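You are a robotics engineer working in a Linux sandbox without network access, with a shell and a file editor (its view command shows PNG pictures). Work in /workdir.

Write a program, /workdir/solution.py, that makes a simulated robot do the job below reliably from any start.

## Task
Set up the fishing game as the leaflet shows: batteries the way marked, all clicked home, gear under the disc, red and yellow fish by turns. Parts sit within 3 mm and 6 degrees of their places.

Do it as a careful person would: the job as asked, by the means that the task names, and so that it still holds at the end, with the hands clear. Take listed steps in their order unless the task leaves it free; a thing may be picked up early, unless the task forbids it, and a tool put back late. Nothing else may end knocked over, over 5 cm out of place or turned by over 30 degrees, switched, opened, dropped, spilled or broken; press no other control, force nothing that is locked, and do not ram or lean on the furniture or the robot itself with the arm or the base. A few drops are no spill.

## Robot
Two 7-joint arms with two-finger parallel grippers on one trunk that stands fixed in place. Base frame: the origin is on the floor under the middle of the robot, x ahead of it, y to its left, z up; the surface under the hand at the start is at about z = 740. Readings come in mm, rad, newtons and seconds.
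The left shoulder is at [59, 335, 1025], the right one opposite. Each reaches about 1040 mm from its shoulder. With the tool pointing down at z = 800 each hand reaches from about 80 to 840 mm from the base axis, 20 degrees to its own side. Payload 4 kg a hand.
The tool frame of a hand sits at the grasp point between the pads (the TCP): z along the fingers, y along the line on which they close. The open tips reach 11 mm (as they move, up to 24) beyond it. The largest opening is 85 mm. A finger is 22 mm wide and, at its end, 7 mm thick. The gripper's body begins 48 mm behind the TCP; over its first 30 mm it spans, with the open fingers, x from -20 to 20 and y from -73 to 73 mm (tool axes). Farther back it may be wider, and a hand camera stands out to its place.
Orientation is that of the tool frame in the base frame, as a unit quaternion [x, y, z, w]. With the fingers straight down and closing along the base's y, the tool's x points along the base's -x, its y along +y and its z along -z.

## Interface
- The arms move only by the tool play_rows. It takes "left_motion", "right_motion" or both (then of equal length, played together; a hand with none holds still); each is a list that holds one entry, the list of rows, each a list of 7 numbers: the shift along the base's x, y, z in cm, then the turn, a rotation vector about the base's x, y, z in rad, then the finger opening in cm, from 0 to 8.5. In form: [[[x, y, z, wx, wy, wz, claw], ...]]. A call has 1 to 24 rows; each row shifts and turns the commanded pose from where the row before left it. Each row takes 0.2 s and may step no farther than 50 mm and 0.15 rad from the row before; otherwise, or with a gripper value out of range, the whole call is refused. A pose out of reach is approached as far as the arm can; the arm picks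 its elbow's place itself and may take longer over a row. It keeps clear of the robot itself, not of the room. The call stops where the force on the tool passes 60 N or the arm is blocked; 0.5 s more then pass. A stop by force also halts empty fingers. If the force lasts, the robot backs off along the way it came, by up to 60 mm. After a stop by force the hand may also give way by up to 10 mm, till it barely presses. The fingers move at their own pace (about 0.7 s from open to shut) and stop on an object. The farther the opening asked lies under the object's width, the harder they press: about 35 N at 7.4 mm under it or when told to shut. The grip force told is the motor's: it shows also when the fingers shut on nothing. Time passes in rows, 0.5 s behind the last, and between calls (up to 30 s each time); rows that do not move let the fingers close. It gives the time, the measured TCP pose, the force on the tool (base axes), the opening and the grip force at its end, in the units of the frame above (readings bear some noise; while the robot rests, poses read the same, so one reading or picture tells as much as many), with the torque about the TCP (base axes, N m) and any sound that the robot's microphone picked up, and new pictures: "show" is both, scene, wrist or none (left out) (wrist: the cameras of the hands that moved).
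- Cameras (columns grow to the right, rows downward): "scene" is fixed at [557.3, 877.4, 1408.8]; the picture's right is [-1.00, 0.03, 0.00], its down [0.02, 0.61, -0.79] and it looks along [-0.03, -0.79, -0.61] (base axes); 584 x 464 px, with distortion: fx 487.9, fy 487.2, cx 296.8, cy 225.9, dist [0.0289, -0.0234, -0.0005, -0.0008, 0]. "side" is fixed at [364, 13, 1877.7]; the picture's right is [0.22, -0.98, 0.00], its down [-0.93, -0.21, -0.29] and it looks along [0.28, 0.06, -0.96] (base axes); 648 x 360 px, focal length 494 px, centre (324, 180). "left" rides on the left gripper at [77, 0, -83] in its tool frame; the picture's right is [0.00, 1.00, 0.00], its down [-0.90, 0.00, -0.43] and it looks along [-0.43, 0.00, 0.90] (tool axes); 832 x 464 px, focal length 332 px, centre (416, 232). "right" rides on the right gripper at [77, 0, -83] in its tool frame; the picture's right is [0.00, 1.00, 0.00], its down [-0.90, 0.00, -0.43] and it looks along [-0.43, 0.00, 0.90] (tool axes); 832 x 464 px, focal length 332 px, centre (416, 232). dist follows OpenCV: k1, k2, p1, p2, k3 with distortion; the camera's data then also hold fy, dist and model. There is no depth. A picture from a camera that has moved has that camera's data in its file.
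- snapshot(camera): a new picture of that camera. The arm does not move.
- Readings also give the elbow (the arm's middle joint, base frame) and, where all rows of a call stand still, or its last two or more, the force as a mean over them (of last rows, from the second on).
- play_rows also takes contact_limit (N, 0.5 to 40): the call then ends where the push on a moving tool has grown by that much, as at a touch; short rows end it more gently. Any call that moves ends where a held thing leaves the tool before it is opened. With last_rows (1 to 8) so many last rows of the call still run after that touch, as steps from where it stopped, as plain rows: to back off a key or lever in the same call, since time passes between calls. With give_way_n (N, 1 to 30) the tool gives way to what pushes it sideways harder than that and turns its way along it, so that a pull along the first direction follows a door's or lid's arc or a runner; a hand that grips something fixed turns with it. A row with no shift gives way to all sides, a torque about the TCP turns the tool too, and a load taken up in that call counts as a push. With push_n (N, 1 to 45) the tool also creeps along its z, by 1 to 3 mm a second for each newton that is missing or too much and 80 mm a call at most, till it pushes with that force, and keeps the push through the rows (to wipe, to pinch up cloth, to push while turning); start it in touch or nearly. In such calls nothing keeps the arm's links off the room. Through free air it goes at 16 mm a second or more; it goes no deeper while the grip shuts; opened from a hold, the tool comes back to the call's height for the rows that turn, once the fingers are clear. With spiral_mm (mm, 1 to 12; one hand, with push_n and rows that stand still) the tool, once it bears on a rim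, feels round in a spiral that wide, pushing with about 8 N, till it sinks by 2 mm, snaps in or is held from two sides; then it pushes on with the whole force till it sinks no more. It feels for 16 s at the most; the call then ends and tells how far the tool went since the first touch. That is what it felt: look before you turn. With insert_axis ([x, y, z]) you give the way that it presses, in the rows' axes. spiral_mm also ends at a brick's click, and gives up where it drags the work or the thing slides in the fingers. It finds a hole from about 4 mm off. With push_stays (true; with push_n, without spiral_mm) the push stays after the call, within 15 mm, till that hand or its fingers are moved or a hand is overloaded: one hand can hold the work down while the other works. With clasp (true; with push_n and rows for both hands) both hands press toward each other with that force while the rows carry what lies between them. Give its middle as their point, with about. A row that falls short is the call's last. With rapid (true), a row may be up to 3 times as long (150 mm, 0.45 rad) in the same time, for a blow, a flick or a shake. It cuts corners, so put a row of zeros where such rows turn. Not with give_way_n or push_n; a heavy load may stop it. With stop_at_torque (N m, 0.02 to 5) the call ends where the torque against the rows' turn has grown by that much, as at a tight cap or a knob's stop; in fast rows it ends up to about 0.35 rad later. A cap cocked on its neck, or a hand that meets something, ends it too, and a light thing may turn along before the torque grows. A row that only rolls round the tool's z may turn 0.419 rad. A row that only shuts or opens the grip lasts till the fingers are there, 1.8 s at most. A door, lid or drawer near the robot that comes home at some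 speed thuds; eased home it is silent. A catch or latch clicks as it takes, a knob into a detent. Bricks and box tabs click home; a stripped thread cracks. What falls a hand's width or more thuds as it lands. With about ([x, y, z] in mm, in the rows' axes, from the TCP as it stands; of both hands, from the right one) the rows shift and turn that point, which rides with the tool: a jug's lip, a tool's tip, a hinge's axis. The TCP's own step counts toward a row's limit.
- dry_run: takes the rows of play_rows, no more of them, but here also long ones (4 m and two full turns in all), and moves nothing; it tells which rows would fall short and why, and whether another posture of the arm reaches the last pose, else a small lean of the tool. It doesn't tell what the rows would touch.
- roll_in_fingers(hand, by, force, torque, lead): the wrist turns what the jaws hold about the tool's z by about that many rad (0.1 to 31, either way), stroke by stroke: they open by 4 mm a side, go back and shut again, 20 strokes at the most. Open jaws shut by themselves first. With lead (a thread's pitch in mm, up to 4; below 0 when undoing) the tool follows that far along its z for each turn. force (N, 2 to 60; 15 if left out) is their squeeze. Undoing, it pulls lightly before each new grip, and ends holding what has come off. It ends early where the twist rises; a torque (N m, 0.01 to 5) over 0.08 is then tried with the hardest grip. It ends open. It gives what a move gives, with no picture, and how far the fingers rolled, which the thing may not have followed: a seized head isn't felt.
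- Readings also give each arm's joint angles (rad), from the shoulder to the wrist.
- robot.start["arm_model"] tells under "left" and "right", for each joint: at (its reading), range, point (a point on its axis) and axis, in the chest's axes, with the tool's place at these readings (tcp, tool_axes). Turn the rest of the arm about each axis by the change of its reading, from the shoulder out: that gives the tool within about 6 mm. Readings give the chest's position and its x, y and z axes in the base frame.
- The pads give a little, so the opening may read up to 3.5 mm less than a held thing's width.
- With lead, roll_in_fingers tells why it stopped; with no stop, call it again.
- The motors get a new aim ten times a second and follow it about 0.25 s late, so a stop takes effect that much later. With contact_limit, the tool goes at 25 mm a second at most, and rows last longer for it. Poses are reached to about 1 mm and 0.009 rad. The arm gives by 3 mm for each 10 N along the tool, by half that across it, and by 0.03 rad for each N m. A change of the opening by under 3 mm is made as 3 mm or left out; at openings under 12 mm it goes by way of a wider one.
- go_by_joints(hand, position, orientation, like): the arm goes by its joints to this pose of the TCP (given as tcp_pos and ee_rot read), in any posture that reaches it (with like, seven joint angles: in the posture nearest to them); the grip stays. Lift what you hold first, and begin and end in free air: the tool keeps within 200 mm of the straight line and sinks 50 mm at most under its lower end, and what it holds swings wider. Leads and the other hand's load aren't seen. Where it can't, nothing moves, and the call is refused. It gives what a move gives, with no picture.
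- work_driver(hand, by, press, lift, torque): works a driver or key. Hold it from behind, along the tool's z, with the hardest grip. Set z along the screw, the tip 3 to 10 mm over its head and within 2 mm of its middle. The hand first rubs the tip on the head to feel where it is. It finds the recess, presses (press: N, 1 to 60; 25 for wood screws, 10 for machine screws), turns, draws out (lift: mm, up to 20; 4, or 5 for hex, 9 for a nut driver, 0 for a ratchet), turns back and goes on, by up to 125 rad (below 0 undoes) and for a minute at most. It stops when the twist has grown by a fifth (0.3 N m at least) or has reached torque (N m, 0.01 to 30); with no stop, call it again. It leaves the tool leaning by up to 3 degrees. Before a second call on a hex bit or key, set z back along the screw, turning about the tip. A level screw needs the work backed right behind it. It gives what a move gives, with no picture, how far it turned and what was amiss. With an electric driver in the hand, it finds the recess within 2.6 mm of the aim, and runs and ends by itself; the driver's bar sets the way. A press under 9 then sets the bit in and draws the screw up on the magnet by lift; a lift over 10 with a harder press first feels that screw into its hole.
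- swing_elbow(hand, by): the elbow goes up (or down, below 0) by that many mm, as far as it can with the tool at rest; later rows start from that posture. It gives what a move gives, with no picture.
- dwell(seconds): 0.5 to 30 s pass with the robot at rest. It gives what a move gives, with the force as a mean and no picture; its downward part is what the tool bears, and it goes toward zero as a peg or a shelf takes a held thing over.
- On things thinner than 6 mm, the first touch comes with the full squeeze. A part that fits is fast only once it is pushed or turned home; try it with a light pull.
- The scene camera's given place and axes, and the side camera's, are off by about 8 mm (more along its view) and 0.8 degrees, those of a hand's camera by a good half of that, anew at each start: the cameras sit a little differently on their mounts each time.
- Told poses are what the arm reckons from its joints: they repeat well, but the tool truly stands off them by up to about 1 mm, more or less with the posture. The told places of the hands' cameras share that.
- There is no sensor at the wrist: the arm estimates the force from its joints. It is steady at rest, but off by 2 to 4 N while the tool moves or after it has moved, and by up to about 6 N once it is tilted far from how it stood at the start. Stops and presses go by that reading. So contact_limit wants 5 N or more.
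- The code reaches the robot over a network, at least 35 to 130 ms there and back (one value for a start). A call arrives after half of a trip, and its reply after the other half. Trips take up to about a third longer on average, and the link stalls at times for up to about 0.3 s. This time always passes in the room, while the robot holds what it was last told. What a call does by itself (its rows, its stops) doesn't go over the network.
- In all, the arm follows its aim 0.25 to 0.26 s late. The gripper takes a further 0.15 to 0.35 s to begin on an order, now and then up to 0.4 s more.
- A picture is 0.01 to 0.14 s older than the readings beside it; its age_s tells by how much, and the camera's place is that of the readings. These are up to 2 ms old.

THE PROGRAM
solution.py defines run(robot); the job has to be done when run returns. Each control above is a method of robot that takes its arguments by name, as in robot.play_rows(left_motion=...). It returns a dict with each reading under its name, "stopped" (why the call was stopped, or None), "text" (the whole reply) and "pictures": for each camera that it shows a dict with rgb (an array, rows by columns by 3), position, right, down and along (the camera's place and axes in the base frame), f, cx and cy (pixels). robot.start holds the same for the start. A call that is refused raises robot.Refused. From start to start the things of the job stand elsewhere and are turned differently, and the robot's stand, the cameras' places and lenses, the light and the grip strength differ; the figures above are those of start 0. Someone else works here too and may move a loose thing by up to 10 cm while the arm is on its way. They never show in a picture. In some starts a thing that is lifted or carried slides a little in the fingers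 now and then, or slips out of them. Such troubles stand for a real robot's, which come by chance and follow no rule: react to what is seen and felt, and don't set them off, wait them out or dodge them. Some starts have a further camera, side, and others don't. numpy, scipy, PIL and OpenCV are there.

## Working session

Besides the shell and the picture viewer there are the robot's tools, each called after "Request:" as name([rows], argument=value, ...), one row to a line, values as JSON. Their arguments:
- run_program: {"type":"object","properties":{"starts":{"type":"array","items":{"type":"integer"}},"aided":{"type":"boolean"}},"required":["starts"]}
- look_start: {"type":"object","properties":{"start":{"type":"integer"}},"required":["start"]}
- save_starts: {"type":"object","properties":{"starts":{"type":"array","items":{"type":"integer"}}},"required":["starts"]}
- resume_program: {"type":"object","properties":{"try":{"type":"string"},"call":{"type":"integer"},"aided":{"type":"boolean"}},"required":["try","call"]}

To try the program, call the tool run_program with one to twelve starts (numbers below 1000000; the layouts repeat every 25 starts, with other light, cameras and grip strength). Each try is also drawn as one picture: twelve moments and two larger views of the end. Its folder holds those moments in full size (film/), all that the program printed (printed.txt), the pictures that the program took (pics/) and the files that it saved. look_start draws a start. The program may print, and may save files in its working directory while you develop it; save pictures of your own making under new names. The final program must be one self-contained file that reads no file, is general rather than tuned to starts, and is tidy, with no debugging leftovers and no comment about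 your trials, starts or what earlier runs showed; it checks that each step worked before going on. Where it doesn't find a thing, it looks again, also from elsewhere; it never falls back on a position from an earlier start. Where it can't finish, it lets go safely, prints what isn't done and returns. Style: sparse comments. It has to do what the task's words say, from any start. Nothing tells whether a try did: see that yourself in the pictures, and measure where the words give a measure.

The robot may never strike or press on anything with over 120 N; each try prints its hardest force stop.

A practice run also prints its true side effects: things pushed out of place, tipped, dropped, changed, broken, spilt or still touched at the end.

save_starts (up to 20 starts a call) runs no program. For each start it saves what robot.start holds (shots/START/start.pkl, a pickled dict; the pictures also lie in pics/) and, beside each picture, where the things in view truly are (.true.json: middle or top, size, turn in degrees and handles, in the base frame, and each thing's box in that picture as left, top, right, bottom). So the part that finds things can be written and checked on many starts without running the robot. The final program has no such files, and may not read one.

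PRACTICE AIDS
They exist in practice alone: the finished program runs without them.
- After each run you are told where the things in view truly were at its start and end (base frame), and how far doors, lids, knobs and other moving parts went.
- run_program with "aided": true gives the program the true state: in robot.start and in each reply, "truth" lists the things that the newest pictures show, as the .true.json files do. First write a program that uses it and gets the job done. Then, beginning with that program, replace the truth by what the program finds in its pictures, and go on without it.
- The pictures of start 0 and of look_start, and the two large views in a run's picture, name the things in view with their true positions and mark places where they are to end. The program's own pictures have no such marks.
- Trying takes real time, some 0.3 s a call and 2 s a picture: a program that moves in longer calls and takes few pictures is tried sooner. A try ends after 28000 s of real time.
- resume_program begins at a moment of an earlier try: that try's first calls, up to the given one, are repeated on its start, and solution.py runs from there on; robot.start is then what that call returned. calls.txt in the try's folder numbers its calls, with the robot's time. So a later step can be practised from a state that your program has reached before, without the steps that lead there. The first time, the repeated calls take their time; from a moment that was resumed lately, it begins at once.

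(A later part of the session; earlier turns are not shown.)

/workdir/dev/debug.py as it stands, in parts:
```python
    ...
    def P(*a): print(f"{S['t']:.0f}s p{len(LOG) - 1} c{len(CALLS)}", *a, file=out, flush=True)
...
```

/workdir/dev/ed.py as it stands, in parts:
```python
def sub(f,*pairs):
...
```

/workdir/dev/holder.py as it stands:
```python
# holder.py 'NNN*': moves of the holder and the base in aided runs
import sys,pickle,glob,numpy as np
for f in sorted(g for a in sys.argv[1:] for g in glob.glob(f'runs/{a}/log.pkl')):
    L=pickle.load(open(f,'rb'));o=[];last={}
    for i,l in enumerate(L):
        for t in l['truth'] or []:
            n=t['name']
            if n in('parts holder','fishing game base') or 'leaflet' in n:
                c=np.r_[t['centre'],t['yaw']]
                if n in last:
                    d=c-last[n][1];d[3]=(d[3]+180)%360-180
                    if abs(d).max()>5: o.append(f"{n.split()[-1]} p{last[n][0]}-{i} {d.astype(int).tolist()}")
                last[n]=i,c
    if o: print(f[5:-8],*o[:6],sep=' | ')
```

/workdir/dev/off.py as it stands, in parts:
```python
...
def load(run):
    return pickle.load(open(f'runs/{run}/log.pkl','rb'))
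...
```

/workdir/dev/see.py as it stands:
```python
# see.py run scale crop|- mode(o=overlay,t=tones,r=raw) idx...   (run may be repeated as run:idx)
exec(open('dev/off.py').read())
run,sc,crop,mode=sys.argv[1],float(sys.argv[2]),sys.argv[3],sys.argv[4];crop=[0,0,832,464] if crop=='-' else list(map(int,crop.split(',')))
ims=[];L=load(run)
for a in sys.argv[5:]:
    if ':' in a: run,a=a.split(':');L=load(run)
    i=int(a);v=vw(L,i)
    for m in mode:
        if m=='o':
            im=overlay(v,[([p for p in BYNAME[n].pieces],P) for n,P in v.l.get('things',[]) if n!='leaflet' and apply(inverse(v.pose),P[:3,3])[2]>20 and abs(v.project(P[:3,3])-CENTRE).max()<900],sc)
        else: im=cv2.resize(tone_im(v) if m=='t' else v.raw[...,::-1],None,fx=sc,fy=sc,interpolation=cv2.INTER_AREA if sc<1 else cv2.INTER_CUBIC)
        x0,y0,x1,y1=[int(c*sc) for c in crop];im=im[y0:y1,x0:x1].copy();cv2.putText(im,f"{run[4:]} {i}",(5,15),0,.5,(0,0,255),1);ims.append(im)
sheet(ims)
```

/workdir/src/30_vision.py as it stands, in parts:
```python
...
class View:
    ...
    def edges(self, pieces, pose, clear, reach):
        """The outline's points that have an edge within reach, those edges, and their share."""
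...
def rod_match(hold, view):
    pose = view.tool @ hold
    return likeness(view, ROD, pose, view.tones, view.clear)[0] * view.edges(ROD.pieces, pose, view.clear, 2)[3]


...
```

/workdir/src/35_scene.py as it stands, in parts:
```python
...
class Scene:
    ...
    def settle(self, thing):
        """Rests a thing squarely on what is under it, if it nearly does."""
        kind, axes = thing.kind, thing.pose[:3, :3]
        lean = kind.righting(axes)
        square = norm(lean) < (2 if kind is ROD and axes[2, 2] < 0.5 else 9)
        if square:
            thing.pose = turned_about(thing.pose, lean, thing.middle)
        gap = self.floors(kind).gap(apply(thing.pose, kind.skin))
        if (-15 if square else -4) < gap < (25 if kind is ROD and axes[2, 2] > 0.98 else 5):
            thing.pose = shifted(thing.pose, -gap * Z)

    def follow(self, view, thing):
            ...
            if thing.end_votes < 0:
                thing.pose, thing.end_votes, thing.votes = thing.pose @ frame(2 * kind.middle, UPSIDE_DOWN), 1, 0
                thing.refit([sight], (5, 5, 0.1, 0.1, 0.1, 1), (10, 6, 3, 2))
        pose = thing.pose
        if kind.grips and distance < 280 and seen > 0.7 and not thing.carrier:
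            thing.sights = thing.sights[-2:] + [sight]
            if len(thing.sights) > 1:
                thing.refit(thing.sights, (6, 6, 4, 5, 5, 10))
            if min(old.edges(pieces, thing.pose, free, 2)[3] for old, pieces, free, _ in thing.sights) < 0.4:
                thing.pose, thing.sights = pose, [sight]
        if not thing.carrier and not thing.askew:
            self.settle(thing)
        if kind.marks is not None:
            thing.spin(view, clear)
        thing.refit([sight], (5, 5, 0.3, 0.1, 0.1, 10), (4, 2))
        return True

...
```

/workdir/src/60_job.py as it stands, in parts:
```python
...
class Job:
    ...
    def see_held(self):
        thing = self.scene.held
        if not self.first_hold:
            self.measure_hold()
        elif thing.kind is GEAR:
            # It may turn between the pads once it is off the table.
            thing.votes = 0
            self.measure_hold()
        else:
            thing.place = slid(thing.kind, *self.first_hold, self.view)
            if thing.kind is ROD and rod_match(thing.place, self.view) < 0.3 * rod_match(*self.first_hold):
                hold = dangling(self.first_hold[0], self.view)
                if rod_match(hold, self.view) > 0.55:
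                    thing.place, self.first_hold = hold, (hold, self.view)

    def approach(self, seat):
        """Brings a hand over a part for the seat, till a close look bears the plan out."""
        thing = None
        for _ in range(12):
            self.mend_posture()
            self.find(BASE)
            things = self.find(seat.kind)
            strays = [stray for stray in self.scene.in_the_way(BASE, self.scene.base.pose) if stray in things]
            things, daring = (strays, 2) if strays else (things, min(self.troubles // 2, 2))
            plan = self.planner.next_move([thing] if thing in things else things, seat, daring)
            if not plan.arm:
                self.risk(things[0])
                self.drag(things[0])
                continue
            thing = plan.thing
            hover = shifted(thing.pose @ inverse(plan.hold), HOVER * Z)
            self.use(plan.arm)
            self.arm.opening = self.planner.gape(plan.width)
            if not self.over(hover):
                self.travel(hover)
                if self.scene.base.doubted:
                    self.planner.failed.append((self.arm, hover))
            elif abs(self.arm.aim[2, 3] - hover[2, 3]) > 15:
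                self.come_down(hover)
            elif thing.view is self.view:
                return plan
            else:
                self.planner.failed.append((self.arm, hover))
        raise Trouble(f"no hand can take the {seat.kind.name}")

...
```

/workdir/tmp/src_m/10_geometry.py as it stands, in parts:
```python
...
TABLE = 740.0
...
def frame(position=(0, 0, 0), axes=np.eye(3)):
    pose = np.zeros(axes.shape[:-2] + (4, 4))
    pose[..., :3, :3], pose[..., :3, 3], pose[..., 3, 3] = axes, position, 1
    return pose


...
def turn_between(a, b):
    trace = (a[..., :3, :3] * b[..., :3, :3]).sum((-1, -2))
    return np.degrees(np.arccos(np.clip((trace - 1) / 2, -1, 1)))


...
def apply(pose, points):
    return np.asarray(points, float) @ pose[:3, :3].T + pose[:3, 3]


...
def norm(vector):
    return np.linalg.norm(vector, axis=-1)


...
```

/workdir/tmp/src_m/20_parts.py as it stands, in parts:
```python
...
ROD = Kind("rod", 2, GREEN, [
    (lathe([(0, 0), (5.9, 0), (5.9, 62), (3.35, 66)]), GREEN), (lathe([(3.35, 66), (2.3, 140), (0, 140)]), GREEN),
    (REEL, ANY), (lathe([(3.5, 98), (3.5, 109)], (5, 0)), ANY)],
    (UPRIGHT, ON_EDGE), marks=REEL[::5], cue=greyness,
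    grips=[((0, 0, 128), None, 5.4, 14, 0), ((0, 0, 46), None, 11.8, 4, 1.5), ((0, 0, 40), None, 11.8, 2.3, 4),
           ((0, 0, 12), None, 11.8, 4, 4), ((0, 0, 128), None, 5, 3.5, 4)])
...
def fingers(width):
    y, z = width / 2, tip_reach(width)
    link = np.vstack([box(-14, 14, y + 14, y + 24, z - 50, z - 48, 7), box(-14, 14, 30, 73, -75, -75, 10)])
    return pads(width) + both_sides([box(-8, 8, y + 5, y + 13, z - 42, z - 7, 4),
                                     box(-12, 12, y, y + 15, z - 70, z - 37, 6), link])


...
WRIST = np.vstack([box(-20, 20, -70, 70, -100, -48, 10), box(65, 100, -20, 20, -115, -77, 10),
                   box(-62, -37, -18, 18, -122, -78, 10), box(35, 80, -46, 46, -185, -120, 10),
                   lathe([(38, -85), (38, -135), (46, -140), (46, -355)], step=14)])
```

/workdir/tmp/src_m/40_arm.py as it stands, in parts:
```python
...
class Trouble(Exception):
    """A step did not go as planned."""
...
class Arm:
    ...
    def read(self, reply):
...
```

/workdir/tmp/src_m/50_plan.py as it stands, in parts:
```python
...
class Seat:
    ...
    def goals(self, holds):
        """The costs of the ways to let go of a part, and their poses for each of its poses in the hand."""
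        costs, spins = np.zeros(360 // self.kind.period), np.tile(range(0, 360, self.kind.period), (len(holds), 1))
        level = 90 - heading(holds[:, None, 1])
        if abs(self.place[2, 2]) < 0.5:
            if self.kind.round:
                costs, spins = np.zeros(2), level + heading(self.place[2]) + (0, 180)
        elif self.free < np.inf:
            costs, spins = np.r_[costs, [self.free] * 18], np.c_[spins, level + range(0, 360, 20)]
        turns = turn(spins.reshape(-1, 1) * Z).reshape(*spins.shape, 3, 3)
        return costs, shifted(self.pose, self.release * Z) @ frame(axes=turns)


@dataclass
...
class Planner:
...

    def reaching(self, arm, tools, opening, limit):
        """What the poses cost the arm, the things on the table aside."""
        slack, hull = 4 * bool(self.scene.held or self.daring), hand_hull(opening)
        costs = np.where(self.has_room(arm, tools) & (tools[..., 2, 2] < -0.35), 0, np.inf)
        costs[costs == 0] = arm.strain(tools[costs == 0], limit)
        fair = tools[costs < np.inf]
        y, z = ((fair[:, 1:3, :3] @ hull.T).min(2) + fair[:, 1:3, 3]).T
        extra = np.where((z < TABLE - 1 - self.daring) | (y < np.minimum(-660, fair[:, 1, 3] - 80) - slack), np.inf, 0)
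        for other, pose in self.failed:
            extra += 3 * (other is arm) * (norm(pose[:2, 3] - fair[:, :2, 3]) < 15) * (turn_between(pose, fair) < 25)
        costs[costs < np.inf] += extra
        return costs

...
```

```bash
cd /workdir && export OMP_NUM_THREADS=1 && grep -B16 -A6 "no hand can take" runs/042_start828/out.txt | cut -c1-225; echo; grep -B12 -A3 "cannot be lined" runs/042_start826/out.txt | cut -c1-225; echo; n=$(grep -n "INJECT rod" runs/042_start827/out.txt | tail -1 | cut -d: -f1); tail -n +$n runs/042_start827/out.txt | grep -v "in_place True" | head -40 | cut -c1-225
```

```text
886s p137 c372   plan rod 5.2 (0.1s) right w 11.8 [ 724.6 -184.8  765.8] yaw -87 tilt 40 -> seat [ 584.6 -247.4  815.9] yaw 104 tilt 50 | thing [ 722.  -128.8  745.8] yaw 154 tilt 90 TRUE d[-2.8  0.2 -1.2] yaw -178.0 tilt 90
894s p138 c375   plan rod 4.7 (0.1s) right w 11.8 [ 724.7 -184.5  765.8] yaw -87 tilt 40 -> seat [ 584.7 -247.6  815.8] yaw 104 tilt 50 | thing [ 722.2 -128.5  745.8] yaw 149 tilt 90 TRUE d[-2.6  0.6 -1.2] yaw -178.0 tilt 90
897s p139 c377   plan rod inf (2.5s) [ 722.4 -127.1  737.4] yaw -138 tilt 88
897s p139 c377   DRAG (1s) right [ 724.8 -192.8  775.2] yaw -73 tilt 0 [-83.6 131.7  -1.5]
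923s p141 c385    scene -rod[644. -69. 746.] +rod[ 723. -179.  746.]t90
923s p141 c385   plan rod 0.6 (0.2s) right w 5.4 [ 670.8 -429.6  888.4] yaw -130 tilt 0 -> seat [ 579.8 -229.7  898.2] yaw -31 tilt 0 | thing [ 670.8 -429.6  750. ] yaw -85 tilt 0 TRUE d[ -55.2 -232.6   72. ] yaw -178.0 tilt 
930s p142 c387   plan rod 5.2 (0.1s) right w 11.8 [ 722.2 -165.2  765.9] yaw -88 tilt 40 -> seat [ 585.2 -246.4  816.1] yaw 105 tilt 50 | thing [ 720.2 -109.1  745.9] yaw 6 tilt 90 TRUE d[-3.3 17.9 -2.1] yaw -178.0 tilt 90
936s p143 c389   plan rod 4.9 (0.1s) right w 11.8 [ 723.  -179.5  765.8] yaw -87 tilt 40 -> seat [ 585.  -248.2  816. ] yaw 104 tilt 50 | thing [ 720.5 -123.5  745.8] yaw -175 tilt 90 TRUE d[-2.4  3.6 -2.2] yaw -178.0 tilt 90
938s p144 c390   plan rod 7.3 (1.4s) right w 5 [ 726.8 -263.6  764.8] yaw -87 tilt 40 -> seat [ 585.1 -247.6  899.5] yaw 104 tilt 46 | thing [ 720.6 -125.6  735.6] yaw -168 tilt 86 TRUE d[-2.3  1.6 -7.6] yaw -178.0 tilt 90
943s p145 c391   plan rod inf (2.7s) [ 720.5 -126.   734.3] yaw -130 tilt 87
943s p145 c391   DRAG (1s) right [ 722.9 -191.6  773.2] yaw -58 tilt 0 [-83.6 131.7  -1.5]
971s p147 c399    scene -rod[642. -66. 746.] +rod[ 719. -197.  746.]t90
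971s p147 c399   plan rod 5.1 (0.1s) right w 11.8 [ 718.6 -183.3  765.8] yaw -87 tilt 40 -> seat [ 584.9 -249.1  815.9] yaw 104 tilt 50 | thing [ 715.3 -127.3  745.8] yaw 139 tilt 90 TRUE d[-1.6 -1.2 -2.2] yaw -177.0 tilt 90
977s p148 c401   plan rod 4.7 (0.1s) right w 11.8 [ 719.1 -182.6  765.8] yaw -86 tilt 40 -> seat [ 584.8 -247.7  815.9] yaw 104 tilt 50 | thing [ 715.3 -126.6  745.8] yaw 173 tilt 90 TRUE d[-1.  -0.5 -2.2] yaw -177.0 tilt 90
980s p149 c403   plan rod 7.3 (1.4s) right w 5 [ 724.6 -263.   766.1] yaw -86 tilt 40 -> seat [ 584.6 -248.4  899.9] yaw 103 tilt 46 | thing [ 715.4 -125.3  736.3] yaw -165 tilt 86 TRUE d[-1.   1.1 -6.6] yaw -177.0 tilt 90
984s p150 c404   plan rod 6.9 (1.5s) right w 5 [ 724.1 -261.   765.4] yaw -86 tilt 40 -> seat [ 585.  -246.8  899.6] yaw 105 tilt 46 | thing [ 715.1 -123.3  735.8] yaw 179 tilt 86 TRUE d[-1.3  3.  -7.2] yaw -177.0 tilt 90
990s p151 c406 TROUBLE in approach no hand can take the rod [ 723.8 -261.1  819.9] yaw -86 tilt 40 w 17.5
1018s p155 c417   HUNT rod [642. -66. 746.] (16s) 0.8 askew False [ 715.5 -126.4  745.9] yaw -86 tilt 90 TRUE d[-0.8 -0.2 -2.1] yaw -177.0 tilt 90
1018s p155 c417   plan rod 5.1 (0.2s) right w 11.8 [ 719.2 -182.3  765.9] yaw 94 tilt 40 -> seat [ 582.5 -248.7  816. ] yaw -82 tilt 50 | thing [ 715.5 -126.4  745.9] yaw -86 tilt 90 TRUE d[-0.8 -0.2 -2.1] yaw -177.0 tilt 90
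1040s p156 c419   plan rod 4.7 (0.1s) right w 11.8 [ 719.2 -182.3  765.9] yaw 94 tilt 40 -> seat [ 581.2 -247.2  816.1] yaw -83 tilt 50 | thing [ 715.5 -126.4  745.9] yaw -86 tilt 90 TRUE d[-0.8 -0.2 -2.1] yaw -177.0 tilt 90
1043s p157 c421   plan rod 4.7 (0.1s) right w 11.8 [ 719.2 -182.3  765.9] yaw 94 tilt 40 -> seat [ 580.9 -246.6  815.9] yaw -82 tilt 50 | thing [ 715.5 -126.4  745.9] yaw -86 tilt 90 TRUE d[-0.8 -0.2 -2.1] yaw -177.0 tilt 90
1043s p157 c421   plan rod 5.2 (0.1s) right w 11.8 [ 719.2 -182.3  765.9] yaw -86 tilt 40 -> seat [ 580.9 -246.6  815.9] yaw 98 tilt 50 | thing [ 715.5 -126.4  745.9] yaw -86 tilt 90 TRUE d[-0.8 -0.2 -2.1] yaw -177.0 tilt 90
1054s p158 c426   plan rod 4.7 (0.2s) right w 11.8 [ 719.3 -182.6  765.8] yaw -86 tilt 40 -> seat [ 581.6 -248.2  815.8] yaw 95 tilt 50 | thing [ 715.5 -126.7  745.8] yaw -86 tilt 90 TRUE d[-0.8 -0.5 -2.2] yaw -177.0 tilt 90

1119s p154 c450  took w 24.3
1127s p155 c452    held [328.  -38.1 839.3] yaw 4 tilt 0 TRUE d[ 1.  -0.   0.3] yaw 5.0 tilt 0
1131s p156 c454    held [329.5 -37.9 804.1] yaw 4 tilt 0 TRUE d[0.5 0.2 0.1] yaw 5.0 tilt 0
1131s p156 c454   lined 0.0 [178.0, 0.81] [383.1 -33.3 740.1] yaw 4 tilt 0 TRUE d[-0.  -0.2  0.6] yaw 4.0 tilt 0
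1142s p157 c459  put yellow fish short -1.1 TRUE d[-0.3  0.2  0.1] yaw 5.0 tilt 0
1148s p158 c462  in_place True yellow fish [1, 0, 2, 0]
1148s p158 c462 DONE yellow fish cpu 9
1148s p158 c462   plan yellow fish 15.9 (3.7s) right w 24 [349.  186.8 770.8] yaw -20 tilt 55 -> TABLE [475.5 141.3 764.2] yaw -45 tilt 37 | thing [337.2 191.1 780. ] yaw 175 tilt 0 TRUE d[-1.8  0.1  0. ] yaw 77.0 tilt 180
1174s p159 c472   plan yellow fish 15.3 (3.6s) right w 24 [349.3 186.6 770.8] yaw -25 tilt 55 -> TABLE [475.5 141.3 764.2] yaw -45 tilt 37 | thing [338.  191.9 780. ] yaw 170 tilt 0 TRUE d[-1.   0.9  0. ] yaw 77.0 tilt 180
1181s p160 c474   plan yellow fish 15.3 (4.1s) right w 24 [350.  185.3 778.7] yaw -28 tilt 55 -> TABLE [475.5 141.3 764.2] yaw -45 tilt 37 | thing [338.9 191.1 787.9] yaw 167 tilt 0 TRUE d[-0.1  0.1  7.9] yaw 77.0 tilt 180
1193s p162 c478    held [340.7 190.3 785. ] yaw 168 tilt 1 TRUE d[ 1.8 -1.3  5. ] yaw 76.0 tilt 180
1194s p162 c479  took w 24.0
1194s p162 c479 TROUBLE in line_up the yellow fish cannot be lined up as it is held [350.6 185.5 814.7] yaw -28 tilt 55 w 24.0
1205s p163 c483    held [482.5 133.4 800.1] yaw -24 tilt 0 TRUE d[-1.5  1.4  5.1] yaw -116.0 tilt 179
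1209s p163 c484   lined 1.5 [179.0, 0.91] [382.5 -33.8 739.9] yaw 4 tilt 0 TRUE d[-0.6 -0.9  0.4] yaw 4.0 tilt 0
1217s p164 c489  put yellow fish short 5.3 TRUE d[-0.1  0.9  5.3] yaw -116.0 tilt 180

1080s p156 c453 INJECT rod
1086s p156 c455 TROUBLE in line_up the rod has slipped out of the fingers [ 461.7 -196.9  960.5] yaw 179 tilt 0 w 0.0
1090s p157 c457    scene +rod[ 505. -277.  746.]t90
1093s p158 c458    scene +rod[ 435. -250.  746.]t90
1110s p160 c464  in_place False rod [-1, 0, -2, 0, -3, 0, -4, 0]
1135s p163 c474   HUNT rod [ 463. -198.  830.] (15s)  askew False [ 681.7 -274.4  749.8] yaw -89 tilt 0 TRUE d[ 90.8 -74.4 -10.2] yaw -13.0 tilt 0 0.84 askew False [ 439.6 -251.8  745.9] yaw -172 tilt 87 TRUE d[-1.1 -2.1  0. 
1135s p163 c474   plan rod 0.5 (0.3s) right w 5.4 [ 681.8 -274.4  888.2] yaw 91 tilt 0 -> seat [ 463.3 -196.9  898.2] yaw 90 tilt 0 | thing [ 681.7 -274.4  749.8] yaw -89 tilt 0 TRUE d[ 90.8 -74.4 -10.2] yaw -13.0 tilt 0
1158s p164 c478   plan rod 6.3 (1.0s) right w 11.8 [ 493.8 -274.7  767.9] yaw 159 tilt 40 -> seat [ 456.7 -178.5  816.8] yaw 110 tilt 47 | thing [ 442.3 -252.6  745.9] yaw -172 tilt 87 TRUE d[ 1.4 -3.2  0. ] yaw 104.0 tilt 87
1164s p165 c480   plan rod 5.7 (0.1s) right w 11.8 [ 494.4 -273.1  767.9] yaw 159 tilt 40 -> seat [ 456.  -177.7  816.9] yaw 110 tilt 47 | thing [ 442.3 -252.6  745.9] yaw -172 tilt 87 TRUE d[ 1.4 -3.2  0. ] yaw 104.0 tilt 87
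1168s p166 c482   plan rod 5.6 (0.1s) right w 11.8 [ 493.6 -272.6  767.9] yaw 159 tilt 40 -> seat [ 454.7 -177.1  816.6] yaw 110 tilt 47 | thing [ 441.5 -252.1  745.8] yaw -172 tilt 87 TRUE d[ 0.6 -2.6 -0. ] yaw 104.0 tilt 87
1176s p168 c486    held [ 441.6 -251.2  745.9] yaw -173 tilt 87 TRUE d[ 0.6 -3.  -0.9] yaw 140.0 tilt 87
1178s p168 c487  took w 12.0
1184s p169 c489    held [ 500.3 -104.   937.4] yaw -69 tilt 47 TRUE d[ 2.  -1.9  1.1] yaw -154.0 tilt 47
1192s p170 c492    held [ 464.2 -216.4  822.1] yaw -169 tilt 18 TRUE d[ -3.7   0.4 -18.5] yaw 106.0 tilt 1
1209s p171 c493    held [ 461.2 -197.3  812.8] yaw -169 tilt 0 TRUE d[ -3.8   6.3 -17.2] yaw 106.0 tilt 18
1212s p172 c495    held [ 461.5 -198.4  803.9] yaw -168 tilt 0 TRUE d[ -4.3   6.4 -17.1] yaw 107.0 tilt 18
1212s p172 c495   lined 0.9 [99.0, 0.76] [526.  -52.3 739.8] yaw -90 tilt 0 TRUE d[-2.  -0.3  0.3] yaw -90.0 tilt 0
1222s p173 c500  put rod short 11.2 TRUE d[-128.4    2.2   -0.2] yaw -13.0 tilt 0
1247s p176 c510  in_place False rod [-1, 0, -2, 0, -3, 0, -4, 0]
1254s p177 c513    scene +rod[ 430. -249.  746.]t90
1274s p179 c521   HUNT rod [ 463. -197.  830.] (17s) 0.91 askew False [ 433.1 -251.6  745.9] yaw 141 tilt 90 TRUE d[-1.3 -2.4 -1.1] yaw -129.0 tilt 90
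1274s p179 c521   plan rod 6.1 (1.5s) right w 11.8 [ 476.9 -286.7  765.9] yaw 141 tilt 40 -> seat [ 455.9 -178.5  815.9] yaw 110 tilt 50 | thing [ 433.1 -251.6  745.9] yaw 141 tilt 90 TRUE d[-1.3 -2.4 -1.1] yaw -129.0 tilt 90
1297s p180 c523   plan rod 5.7 (0.1s) right w 11.8 [ 476.9 -286.7  765.9] yaw 141 tilt 40 -> seat [ 455.9 -176.6  816.1] yaw 110 tilt 50 | thing [ 433.1 -251.6  745.9] yaw 141 tilt 90 TRUE d[-1.3 -2.4 -1.1] yaw -129.0 tilt 90
1300s p181 c525   plan rod 5.7 (0.1s) right w 11.8 [ 478.9 -287.7  765.8] yaw 141 tilt 40 -> seat [ 455.8 -176.7  815.9] yaw 110 tilt 50 | thing [ 435.2 -252.7  745.8] yaw 141 tilt 90 TRUE d[ 0.8 -3.4 -1.2] yaw -129.0 tilt 90
1308s p183 c529    held [ 435.2 -252.5  745.7] yaw 142 tilt 90 TRUE d[ 0.8 -3.3 -2.1] yaw -129.0 tilt 90
1311s p183 c530  took w 12.0
1317s p184 c532    held [ 499.1 -105.3  939.5] yaw -71 tilt 50 TRUE d[ 3.  -1.   0.4] yaw -105.0 tilt 50
1323s p185 c534    held [ 463.8 -197.9  844.6] yaw 14 tilt 0 TRUE d[1.9 2.  2.6] yaw -36.0 tilt 0
1329s p186 c537    held [ 463.1 -197.5  803.7] yaw 14 tilt 0 TRUE d[1.2 1.5 2.7] yaw -35.0 tilt 0
1329s p186 c537   lined 2.0 [109.0, 0.74] [527.5 -51.5 739.8] yaw -90 tilt 0 TRUE d[-0.6  0.5  0.3] yaw -90.0 tilt 0
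1340s p187 c542  put rod short 2.5 TRUE d[ 0.8  2.7 -0.1] yaw -41.0 tilt 0
1352s p189 c547 DONE rod cpu 80
1381s p193 c558 END 353 MB
```

```bash
cd /workdir && export OMP_NUM_THREADS=1 && python3 dev/see.py 042_start827 1.0 - o 168 169 170 172; cat > tmp/q.py <<'E'
import pickle,numpy as np
np.set_printoptions(precision=1,suppress=True,linewidth=200)
S,C=pickle.load(open('runs/042_start827/calls.pkl','rb'))
for i in range(485,497):
    n,k,r=C[i]
    print(i+1,n,len(k['right_motion'][0]) if 'right_motion' in k else '',r['time_s'],np.array(r['right_tcp_pos']),np.array(r['right_contact_force']),r['right_width'],r['right_gripper_force'],(r['stopped'] or '')[:30],[(t['centre'],t['foot_top_z'],t['tilt']) for t in r.get('truth') or [] if 'rod' in t['name'] and t['centre'][0]<560])
E
python3 tmp/q.py
```

```text
486 play_rows 3 1175.6 [ 493.7 -272.1  768. ] [0.8 0.3 2.9] 12.0 26.3  [([506.0, -274.0, 750.0], [737.0, 762.0], 87)]
487 play_rows 7 1178.3 [ 494.  -272.3  830.3] [ 0.1 -0.7  2.4] 12.0 25.9  [([506.0, -274.0, 812.0], [799.0, 825.0], 87)]
488 play_rows 8 1181.9 [ 458.  -196.6  947. ] [1.3 0.1 0.5] 12.0 26.0  [([475.0, -194.0, 933.0], [901.0, 964.0], 72)]
489 play_rows 9 1184.3 [525.9 -91.5 990.5] [-1.1 -1.   0.2] 12.0 25.7  [([544.0, -79.0, 984.0], [930.0, 1039.0], 47)]
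490 play_rows 8 1188.5 [ 497.8 -126.   973.5] [ 0.3 -0.2  0.7] 12.0 26.2  [([520.0, -129.0, 971.0], [909.0, 1032.0], 40)]
491 play_rows 8 1190.7 [ 460.6 -173.8  903.8] [0.3 0.2 0.1] 12.0 26.5  [([472.0, -190.0, 914.0], [843.0, 985.0], 6)]
492 play_rows 3 1191.8 [ 456.1 -178.4  895.8] [-0.1 -0.3  0.3] 12.0 26.6  [([466.0, -195.0, 907.0], [837.0, 977.0], 1)]
493 play_rows 7 1209.0 [ 455.2 -184.7  895. ] [-0.9  0.6  0.5] 12.0 26.6  [([465.0, -204.0, 900.0], [830.0, 970.0], 18)]
494 play_rows 3 1210.9 [ 455.7 -185.6  895. ] [-0.7  0.7  0.9] 12.0 26.7  [([466.0, -205.0, 900.0], [830.0, 970.0], 18)]
495 play_rows 3 1212.3 [ 455.6 -185.7  886.1] [0.3 0.1 0.8] 12.0 26.6  [([466.0, -205.0, 891.0], [821.0, 961.0], 18)]
496 play_rows 5 1214.6 [ 455.5 -185.1  875.4] [ 1.1  0.5 -0.2] 12.0 26.7  [([466.0, -204.0, 881.0], [811.0, 950.0], 18)]
497 play_rows 19 1217.9 [ 456.6 -185.6  853.1] [ 0.  -0.1  2. ] 12.0 26.5 stopped in row 14 (right hand) [([467.0, -205.0, 858.0], [788.0, 928.0], 18)]
```

View /workdir/tmp/a.png

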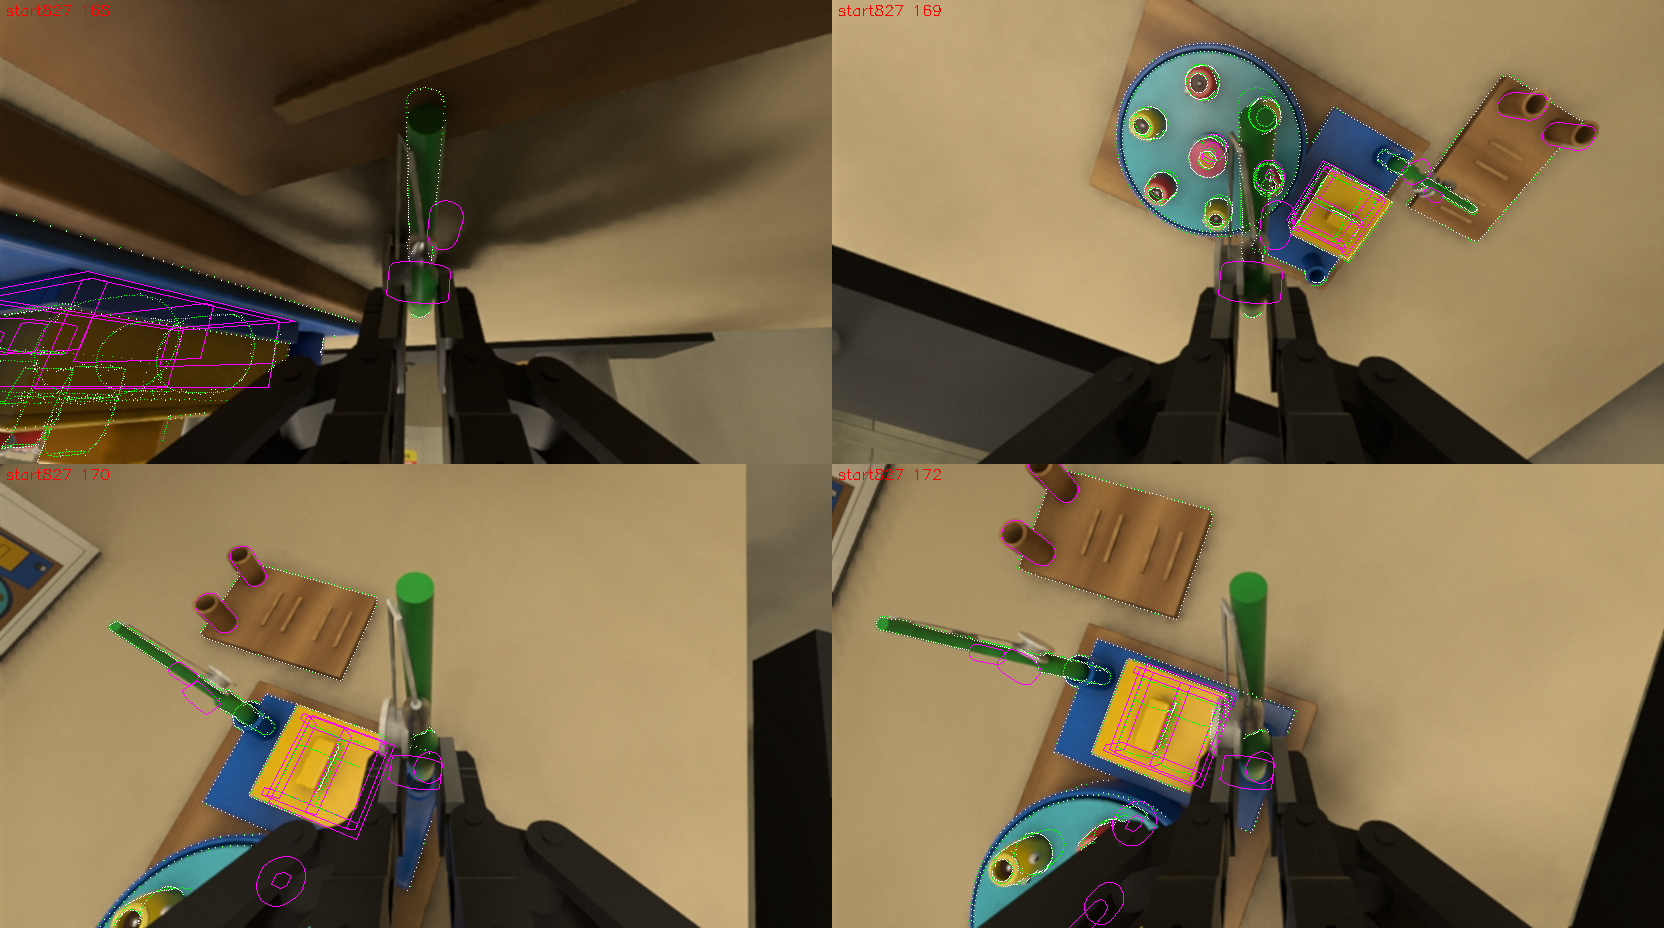

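```bash
cd /workdir && export OMP_NUM_THREADS=1 && cat > tmp/e.py <<'E'
exec(open('dev/ed.py').read())
sub('60',
("""            if thing.kind is ROD and rod_match(thing.place, self.view) < 0.3 * rod_match(*self.first_hold):
""","""            thinner = thing.kind is ROD and self.view.width < min(self.first_hold[1].width - 0.15, 8)
            if thinner and rod_match(thing.place, self.view) < 0.3 * rod_match(*self.first_hold):
"""),
("""            else:
                self.planner.failed.append((self.arm, hover))
        raise Trouble(f"no hand can take""","""            else:
                self.planner.failed.append((self.arm, hover))
                # If no other way to take it turns up, the look just before the grip has to do.
                if self.planner.failures(self.arm, hover) == 4:
                    return plan
        raise Trouble(f"no hand can take"""))
sub('50',
("""    def reaching(self, arm, tools, opening, limit):""","""    def failures(self, arm, tools):
        return sum((norm(pose[:2, 3] - tools[..., :2, 3]) < 15) * (turn_between(pose, tools) < 25)
                   for other, pose in self.failed if other is arm)

    def reaching(self, arm, tools, opening, limit):"""),
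("""        for other, pose in self.failed:
            extra += 3""","""        return costs

    def crowding""","""        failures = self.failures(arm, fair)
        costs[costs < np.inf] += extra + np.where(failures < 7 + 9 * bool(self.scene.held), 3 * failures, np.inf)
"""))
sub('35',
("""            if min(old.edges(pieces, thing.pose, free, 2)[3] for old, pieces, free, _ in thing.sights) < 0.4:
""","""            share = min(old.edges(pieces, thing.pose, free, 2)[3] for old, pieces, free, _ in thing.sights)
            if share < 0.4 or apply(thing.pose, kind.hull)[:, 2].min() < TABLE - 6:
"""),
("""(25 if kind is ROD and axes[2, 2] > 0.98 else 5):""","""(25 if kind is ROD and axes[2, 2] > 0.98 else 5 + 4 * square):"""))
E
python3 tmp/e.py && grep -n "def turn_between" -A4 src/10_geometry.py; grep -n "failed.append" -B2 src/60_job.py | grep -v "^--" | cut -c1-130
```

```text
35:def turn_between(a, b):
36-    trace = (a[..., :3, :3] * b[..., :3, :3]).sum((-1, -2))
37-    return np.degrees(np.arccos(np.clip((trace - 1) / 2, -1, 1)))
38-
39-
24-        if not self.arm.move(*poses, **options):
25-            self.check_hold()
26:            self.planner.failed.append((self.arm, poses[-1]))
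260-                self.travel(hover)
261-                if self.scene.base.doubted:
262:                    self.planner.failed.append((self.arm, hover))
266-                return plan
267-            else:
268:                self.planner.failed.append((self.arm, hover))
306-        view = View(*arm.picture())
307-        if touched and arm.pose[2, 3] > tool[2, 3] + 2.5:
308:            self.planner.failed.append((arm, tool))
314-        arm.set_fingers(plan.width - 9)
315-        if abs(arm.width - plan.width) > 3:
316:            self.planner.failed.append((arm, tool))
344-                return plan
345-            else:
346:                self.planner.failed.append((arm, hover))
365-            self.go(shifted(tool, (seat.depth + 14) * Z), step=8, look=True)
366-        else:
367:            self.planner.failed.append((arm, tool))
```

```bash
cd /workdir && export OMP_NUM_THREADS=1 && sed -i 's/failures < 7 + 9 \* bool(self.scene.held)/failures < 7/' src/50_plan.py && cat dev/state.py && ./build.sh "{'pre':13,'state':$(python3 dev/state.py 042_start825 197)}"
```

```text
# state.py run picture: the 'state' entry for ./build.sh
import sys, pickle
L = pickle.load(open(f'runs/{sys.argv[1]}/log.pkl', 'rb'))
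print(({l['arm']: (l['mount'].tolist(), l['gain'].tolist()) for l in L if 'mount' in l}, [(n, p.tolist()) for n, p in L[int(sys.argv[2])]['things']]))
2286 solution.py
```

Request:
resume_program(try="042_start825", call=548, aided=true)

```text
start 825: the program ran to its end; ended at 1800 s after 163 calls; force stops 0; side effects: none; picture: runs/043_start825/film.png
truly, at the start (base frame, mm): fishing game base middle [660.0, 31.0, 776.0], turned -1.0 degrees; drive gear middle [548.0, -182.0, 745.0], turned 152.0 degrees; pond disc middle [531.0, 250.0, 760.0], turned -56.0 degrees; red toy fish middle [705.0, 251.0, 760.0], turned -62.0 degrees; yellow toy fish middle [750.0, 196.0, 760.0], turned -113.0 degrees; red toy fish middle [691.0, 395.0, 760.0], turned -59.0 degrees; yellow toy fish middle [539.0, 475.0, 760.0], turned -135.0 degrees; red toy fish middle [748.0, 367.0, 760.0], turned 152.0 degrees; yellow toy fish middle [849.0, 415.0, 760.0], turned 150.0 degrees; toy fishing rod middle [715.0, -208.0, 820.0], turned -88.0 degrees; toy fishing rod middle [716.0, -264.0, 820.0], turned -88.0 degrees; round battery middle [739.0, -425.0, 753.0], turned 21.0 degrees; round battery middle [717.0, -345.0, 753.0], turned -37.0 degrees; battery cover middle [803.0, -195.0, 758.0], turned 108.0 degrees; hub cap middle [894.0, -239.0, 749.0], turned -29.0 degrees
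truly, at the end (base frame, mm): fishing game base middle [756.0, 10.0, 776.0], turned -26.0 degrees; drive gear middle [771.0, 3.0, 765.0], turned 155.0 degrees; pond disc middle [718.0, 28.0, 783.0], turned -84.0 degrees; red toy fish middle [713.0, 81.0, 795.0], turned -16.0 degrees; yellow toy fish middle [669.0, 50.0, 795.0], turned -24.0 degrees; red toy fish middle [768.0, 7.0, 795.0], turned -25.0 degrees; yellow toy fish middle [762.0, 60.0, 795.0], turned -22.0 degrees; red toy fish middle [675.0, -3.0, 795.0], turned -25.0 degrees; yellow toy fish middle [724.0, -26.0, 795.0], turned 102.0 degrees; toy fishing rod middle [876.0, 20.0, 830.0], turned -26.0 degrees; toy fishing rod middle [823.0, -90.0, 830.0], turned 177.0 degrees; round battery middle [844.0, -15.0, 773.0], turned -26.0 degrees; round battery middle [831.0, -42.0, 773.0], turned -27.0 degrees; battery cover middle [838.0, -29.0, 786.0], turned -26.0 degrees; hub cap middle [719.0, 28.0, 814.0], turned 137.0 degrees; parts holder middle [664.0, -238.0, 760.0], turned -88.0 degrees
Trying again: the right arm stopped short.
Trying again: no hand can take the rod.
Trying again: the fingers met something above the rod.
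```

```bash
cd /workdir && export OMP_NUM_THREADS=1 && python3 dev/holder.py '043*'; grep -v "in_place True" runs/043_start825/out.txt | sed 's/| thing.*TRUE/TRUE/' | cut -c1-190 | awk '{k=$2 $3 $4; if(k!=p) print; p=k}' | head -60
```

```text
043_start825 | base p9-10 [93, -33, 0, -29] | leaflet p9-10 [37, -8, 0, 7] | base p19-20 [-3, 8, 0, 2]
0s p1 c0 DONE battery cpu 0
0s p1 c0   plan rod 17.3 (2.5s) right w 5 [863.1  -5.3 766.9] yaw -173 tilt 30 -> TABLE [442.  -32.4 765.1] yaw 135 tilt 45 TRUE d[1.2 0.4 2.7] yaw 100.0 tilt 104
1355s p2 c2   plan rod 1.4 (0.3s) right w 5.4 [ 714.  -208.7  889.6] yaw 122 tilt 20 -> seat [763.3 -34.1 899.6] yaw -151 tilt 20 TRUE d[ -98.8 -198.    62.9] yaw 100.0 tilt 104
1390s p7 c14    scene +rod[814. -13. 766.]t90
1390s p7 c14   plan rod 16.2 (2.0s) right w 5 [861.4 -10.6 786.2] yaw -178 tilt 40 -> TABLE [443.3 -33.7 766.3] yaw 135 tilt 40 TRUE d[ 0.8 -1.6  8.8] yaw 100.0 tilt 104
1398s p8 c16   plan rod 15.8 (2.0s) right w 5 [861.4 -10.6 786.2] yaw -178 tilt 40 -> TABLE [443.3 -33.7 766.3] yaw 135 tilt 40 TRUE d[ 0.8 -1.6  8.8] yaw 100.0 tilt 104
1404s p9 c18   plan rod 15.8 (2.0s) right w 5 [861.4 -10.6 786.2] yaw -178 tilt 40 -> TABLE [443.3 -33.7 766.3] yaw 135 tilt 40 TRUE d[ 0.8 -1.6  8.8] yaw 100.0 tilt 104
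1429s p10 c28   plan rod 16.1 (1.9s) left w 5 [861.4 -10.6 786.2] yaw -178 tilt 40 -> TABLE [472.8 -99.6 766.3] yaw -135 tilt 40 TRUE d[-62.2  -8.6 -64.2] yaw -41.0 tilt 5
1434s p11 c30   plan rod 16.1 (2.0s) left w 5 [861.4 -10.6 786.2] yaw -178 tilt 40 -> TABLE [472.8 -99.6 766.3] yaw -135 tilt 40 TRUE d[-62.2  -8.6 -64.2] yaw -42.0 tilt 5
1459s p12 c39   plan rod 16.6 (2.0s) right w 5 [864.8 -12.4 787.4] yaw 2 tilt 30 -> TABLE [445.6 -36.1 767.6] yaw -45 tilt 30 TRUE d[-64.2 -14.6 -64.2] yaw -33.0 tilt 4
1464s p13 c41 TROUBLE in approach the right arm stopped short [865.1  -6.6 860.5] yaw 3 tilt 31 w 19.5
1470s p14 c43    scene +rod[ 871. -111.  746.]t90
1470s p14 c43   plan rod 17.8 (2.1s) right w 5 [865.2 -21.3 784.6] yaw -178 tilt 41 -> TABLE [373.5  36.1 767.6] yaw -45 tilt 30 TRUE d[-64.2 -21.6 -64.2] yaw -32.0 tilt 0
1483s p15 c47    scene +rod[868. 167. 746.]t90
1483s p15 c47   plan rod 17.3 (1.8s) right w 5 [865.2 -21.3 784.6] yaw -178 tilt 41 -> TABLE [445.6 -36.1 767.6] yaw 135 tilt 30 TRUE d[-68.2 -20.6 -64.2] yaw -21.0 tilt 4
1488s p16 c49   plan rod 17.3 (2.1s) right w 5 [865.2 -21.3 784.6] yaw -178 tilt 41 -> TABLE [445.6 -36.1 767.6] yaw 135 tilt 30 TRUE d[-66.2 -23.6 -64.2] yaw -16.0 tilt 3
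1495s p17 c50    scene -rod[856. 180. 746.]
1495s p17 c50   plan rod 18.8 (1.9s) right w 5 [861.4 -10.6 786.2] yaw -178 tilt 40 -> TABLE [443.3 -33.7 766.3] yaw 135 tilt 40 TRUE d[-65.2 -24.6 -64.2] yaw -16.0 tilt 4
1518s p18 c59   plan rod 19.0 (1.7s) left w 5 [864.6  -6.7 787.2] yaw 2 tilt 31 -> TABLE [409.6  51.  767.6] yaw 90 tilt 30 TRUE d[-70.2 -16.6 -64.2] yaw -17.0 tilt 5
1523s p19 c61   plan rod 19.0 (1.9s) left w 5 [864.6  -6.7 787.2] yaw 2 tilt 31 -> TABLE [409.6  51.  767.6] yaw 90 tilt 30 TRUE d[-67.2 -15.6 -64.2] yaw -15.0 tilt 4
1537s p20 c65    scene +rod[844. -89. 746.]t90
1537s p20 c65   plan rod 19.0 (2.0s) left w 5 [861.4 -10.6 786.2] yaw -178 tilt 40 -> TABLE [472.8 -99.6 766.3] yaw -135 tilt 40 TRUE d[-63.2 -34.6 -64.2] yaw -26.0 tilt 2
1561s p21 c75   plan rod 19.6 (2.0s) right w 5 [864.8 -12.4 787.4] yaw 2 tilt 30 -> TABLE [445.6 -36.1 767.6] yaw -45 tilt 30 TRUE d[-63.2 -32.6 -64.2] yaw -26.0 tilt 0
1567s p22 c77    scene -rod[ 901. -125.  746.]
1567s p22 c77 TROUBLE in approach no hand can take the rod [864.8 -13.1 842.6] yaw 3 tilt 30 w 18.0
1572s p23 c79   plan rod 11.8 (3.0s) right w 11.8 [845.9 -86.  767. ] yaw 151 tilt 30 -> TABLE [398.9  18.4 792.8] yaw -60 tilt 60 TRUE d[-55.3  31.   -9.1] yaw 61.0 tilt 102
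1585s p24 c83   plan rod 11.3 (1.1s) right w 11.8 [836.6 -76.8 767.1] yaw 149 tilt 30 -> TABLE [398.9  18.4 792.8] yaw -60 tilt 60 TRUE d[-64.2  40.6  -9.1] yaw 61.0 tilt 102
1588s p25 c84   plan rod 13.2 (1.3s) right w 11.8 [837.9 -77.8 775.4] yaw 149 tilt 40 -> TABLE [426.6 -14.3 789.9] yaw 140 tilt 53 TRUE d[-64.   40.8  -2.9] yaw 61.0 tilt 102
1593s p26 c86 TROUBLE in take the fingers met something above the rod [840.5 -74.7 814. ] yaw 149 tilt 41 w 25.1
1601s p27 c90    scene -rod[814. -13. 766.]
1621s p30 c97   HUNT rod [825. -67. 752.] (13s)
1640s p31 c99    scene +rod[ 888. -107.  762.]t90
1640s p31 c99   plan rod 14.0 (1.6s) right w 11.8 [861.5 -96.9 783.4] yaw 149 tilt 25 -> TABLE [463.8  19.7 767.6] yaw 135 tilt 20 TRUE d[1.2 0.4 7.4] yaw 61.0 tilt 102
1646s p32 c101   plan rod inf (1.7s) [828.9 -69.5 759.9] yaw 116 tilt 90
1655s p33 c103   plan rod inf (1.8s) [828.9 -69.5 759.9] yaw 116 tilt 90
1670s p34 c106   plan rod 14.5 (1.7s) right w 11.8 [859.4 -96.8 783.7] yaw -32 tilt 25 -> TABLE [463.8  19.7 767.6] yaw -45 tilt 20 TRUE d[-1.   0.1  7.7] yaw 61.0 tilt 102
1679s p36 c110    held [825.8 -68.1 762.3] yaw 21 tilt 90 TRUE d[-2.4  1.   7.1] yaw 63.0 tilt 102
1681s p36 c111  took w 12.1
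1689s p37 c114    held [434.4  49.1 773. ] yaw 134 tilt 90 TRUE d[-1.3  3.4  6.8] yaw 51.0 tilt 102
1692s p38 c116    held [433.9  50.  760.1] yaw 135 tilt 90 TRUE d[-1.9  3.3  6. ] yaw 50.0 tilt 101
1692s p38 c116   lined 0.0 [74.0, 0.6] [719.   28.5 740.1] yaw -26 tilt 0 TRUE d[0.8 0.2 0.6] yaw -26.0 tilt 0
1701s p39 c121  put rod short 2.9 TRUE d[ 1.8 -2.5 -3.2] yaw 43.0 tilt 86
1701s p39 c121   plan rod 5.7 (0.2s) right w 11.8 [477.6   2.9 765.8] yaw -47 tilt 40 -> seat [ 816.7 -111.7  816.1] yaw 74 tilt 50 TRUE d[ 1.8 -2.5 -3.2] yaw 43.0 tilt 86
1708s p40 c124   plan rod 5.3 (0.2s) right w 11.8 [475.8   5.2 765.7] yaw -47 tilt 40 -> seat [ 816.4 -111.6  816.1] yaw 73 tilt 50 TRUE d[-0.  -0.2 -3.2] yaw 43.0 tilt 86
1715s p42 c128    held [436.7  45.3 745.5] yaw 133 tilt 90 TRUE d[-0.1 -1.3 -3.3] yaw 44.0 tilt 85
1717s p42 c129  took w 12.1
1729s p43 c134    held [821.2 -92.2 830.1] yaw -25 tilt 0 TRUE d[2.1 3.6 1.1] yaw 177.0 tilt 5
1733s p44 c136    held [823.4 -91.2 804.3] yaw -25 tilt 0 TRUE d[2.3 3.6 0.3] yaw 177.0 tilt 5
1733s p44 c136   lined 1.1 [224.0, 0.84] [718.7  28.8 740. ] yaw -25 tilt 0 TRUE d[0.6 0.9 0.5] yaw -26.0 tilt 0
1744s p45 c141  put rod short 0.9 TRUE d[ 0.4 -1.6  0.2] yaw 177.0 tilt 0
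1751s p46 c144 DONE rod cpu 111
1800s p54 c162 END 247 MB
```

```bash
cd /workdir && export OMP_NUM_THREADS=1 && cat > tmp/q.py <<'E'
exec(open('dev/off.py').read())
S,C=pickle.load(open('runs/043_start825/calls.pkl','rb'));L=load('043_start825')
for j in (9,10): print([(n,P[:3,3].round().tolist(),round(P[2,2],2)) for n,P in L[j]['things'] if n in('rod','holder','base','leaflet')])
for i in range(17,30):
    n,k,r=C[i];p=C[i-1][2];h='right' if 'right_motion' in k or k.get('hand')=='right' else 'left'
    T=frame(p[h+'_tcp_pos'],Rotation.from_quat(p[h+'_ee_rot']).as_matrix());ds=[]
    if n=='play_rows':
        for row in k[h+'_motion'][0]:
            T=frame(T[:3,3]+10*np.array(row[:3]),Rotation.from_rotvec(row[3:6]).as_matrix()@T[:3,:3])
            b=apply(T,np.vstack([WRIST,*fingers(round(row[6]*10))]))
            ds.append(round(min(np.hypot(norm(b[:,:2]-(765,94)),np.maximum(b[:,2]-900,0)))))
    print(i+1,h,n,r['time_s'],np.array(r[h+'_tcp_pos']),'lag',(T[:3,3]-r[h+'_tcp_pos']).round(),np.array(r[h+'_contact_force']),r['stopped'],np.array(r[h+'_elbow']).round(),ds)
E
python3 tmp/q.py; python3 dev/see.py 043_start825 0.7 - o 7 9 10 11 12 14
```

```text
[('base', [618.0, 32.0, 740.0], np.float64(1.0)), ('leaflet', [881.0, 67.0, 740.0], np.float64(1.0)), ('holder', [664.0, -238.0, 740.0], np.float64(1.0)), ('rod', [744.0, -16.0, 766.0], np.float64(0.0))]
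[('base', [618.0, 32.0, 740.0], np.float64(1.0)), ('leaflet', [881.0, 67.0, 740.0], np.float64(1.0)), ('holder', [664.0, -238.0, 740.0], np.float64(1.0)), ('rod', [744.0, -16.0, 766.0], np.float64(0.0))]
18 right play_rows 1403.8 [861.3 -10.4 841.5] lag [ 0. -1. -0.] [-1.2 -0.4 -1.9] None [ 397. -141. 1192.] [49, 46, 44, 42, 42, 42]
19 right play_rows 1410.8 [ 770.  -115.   936.6] lag [-1.  1. -0.] [-0.9  0.2 -0.4] None [ 343. -239. 1323.] [40, 47, 47, 60, 81, 104, 119, 136, 158]
20 right play_rows 1413.0 [ 621.6 -281.4  939.8] lag [ 1.  0. -0.] [-0.3 -0.8 -1.3] None [ 264. -368. 1391.] [181, 206, 232, 260, 278, 296, 315, 337]
21 right swing_elbow 1414.4 [ 622.1 -281.3  939.5] lag [-0. -0.  0.] [-1.5 -0.6 -1.1] None [ 259. -329. 1396.] []
22 right play_rows 1416.6 [ 475.1 -447.3  980.3] lag [ 0. -0. -0.] [-0.2  1.2  0.6] None [ 170. -393. 1426.] [361, 387, 413, 440, 466, 491, 516, 541]
23 right play_rows 1417.7 [ 419.8 -510.1  979.8] lag [0. 0. 0.] [ 1.   0.  -0.3] None [ 155. -408. 1427.] [566, 593, 620]
24 left play_rows 1421.4 [526.1 385.1 967.8] lag [-0.  0. -0.] [-2.2  1.2 -0.4] None [ 200.  346. 1421.] [479, 479, 451, 425, 399, 374, 348, 322]
25 left play_rows 1423.7 [667.4 218.5 923.8] lag [-0. -0. -0.] [-2.   1.1  0.1] None [ 283.  248. 1372.] [297, 273, 250, 227, 204, 181, 161, 139]
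26 left play_rows 1426.0 [808.2  53.8 880. ] lag [ 0. -2. -0.] [-5.2  3.3  1.2] None [ 345.  112. 1245.] [111, 83, 55, 27, 1, 6, 6, 13]
27 left swing_elbow 1427.2 [808.   53.3 879.6] lag [0. 0. 0.] [-4.6  2.   0.5] None [ 352.  129. 1252.] []
28 left play_rows 1428.8 [862.9  -5.3 866.5] lag [-2. -4. -3.] [-5.5  6.5  3.7] None [ 379.   98. 1170.] [19, 28, 46, 46, 46]
29 left play_rows 1432.3 [863.   -5.2 866.3] lag [-0. -0.  0.] [-5.5  6.8  4. ] None [ 379.   98. 1170.] [45, 45, 45]
30 left play_rows 1434.1 [864.1  -5.1 855.5] lag [ -1.  -0. -11.] [-8.1  8.2 13.6] None [ 379.   95. 1167.] [42, 40, 38, 38, 38]
```

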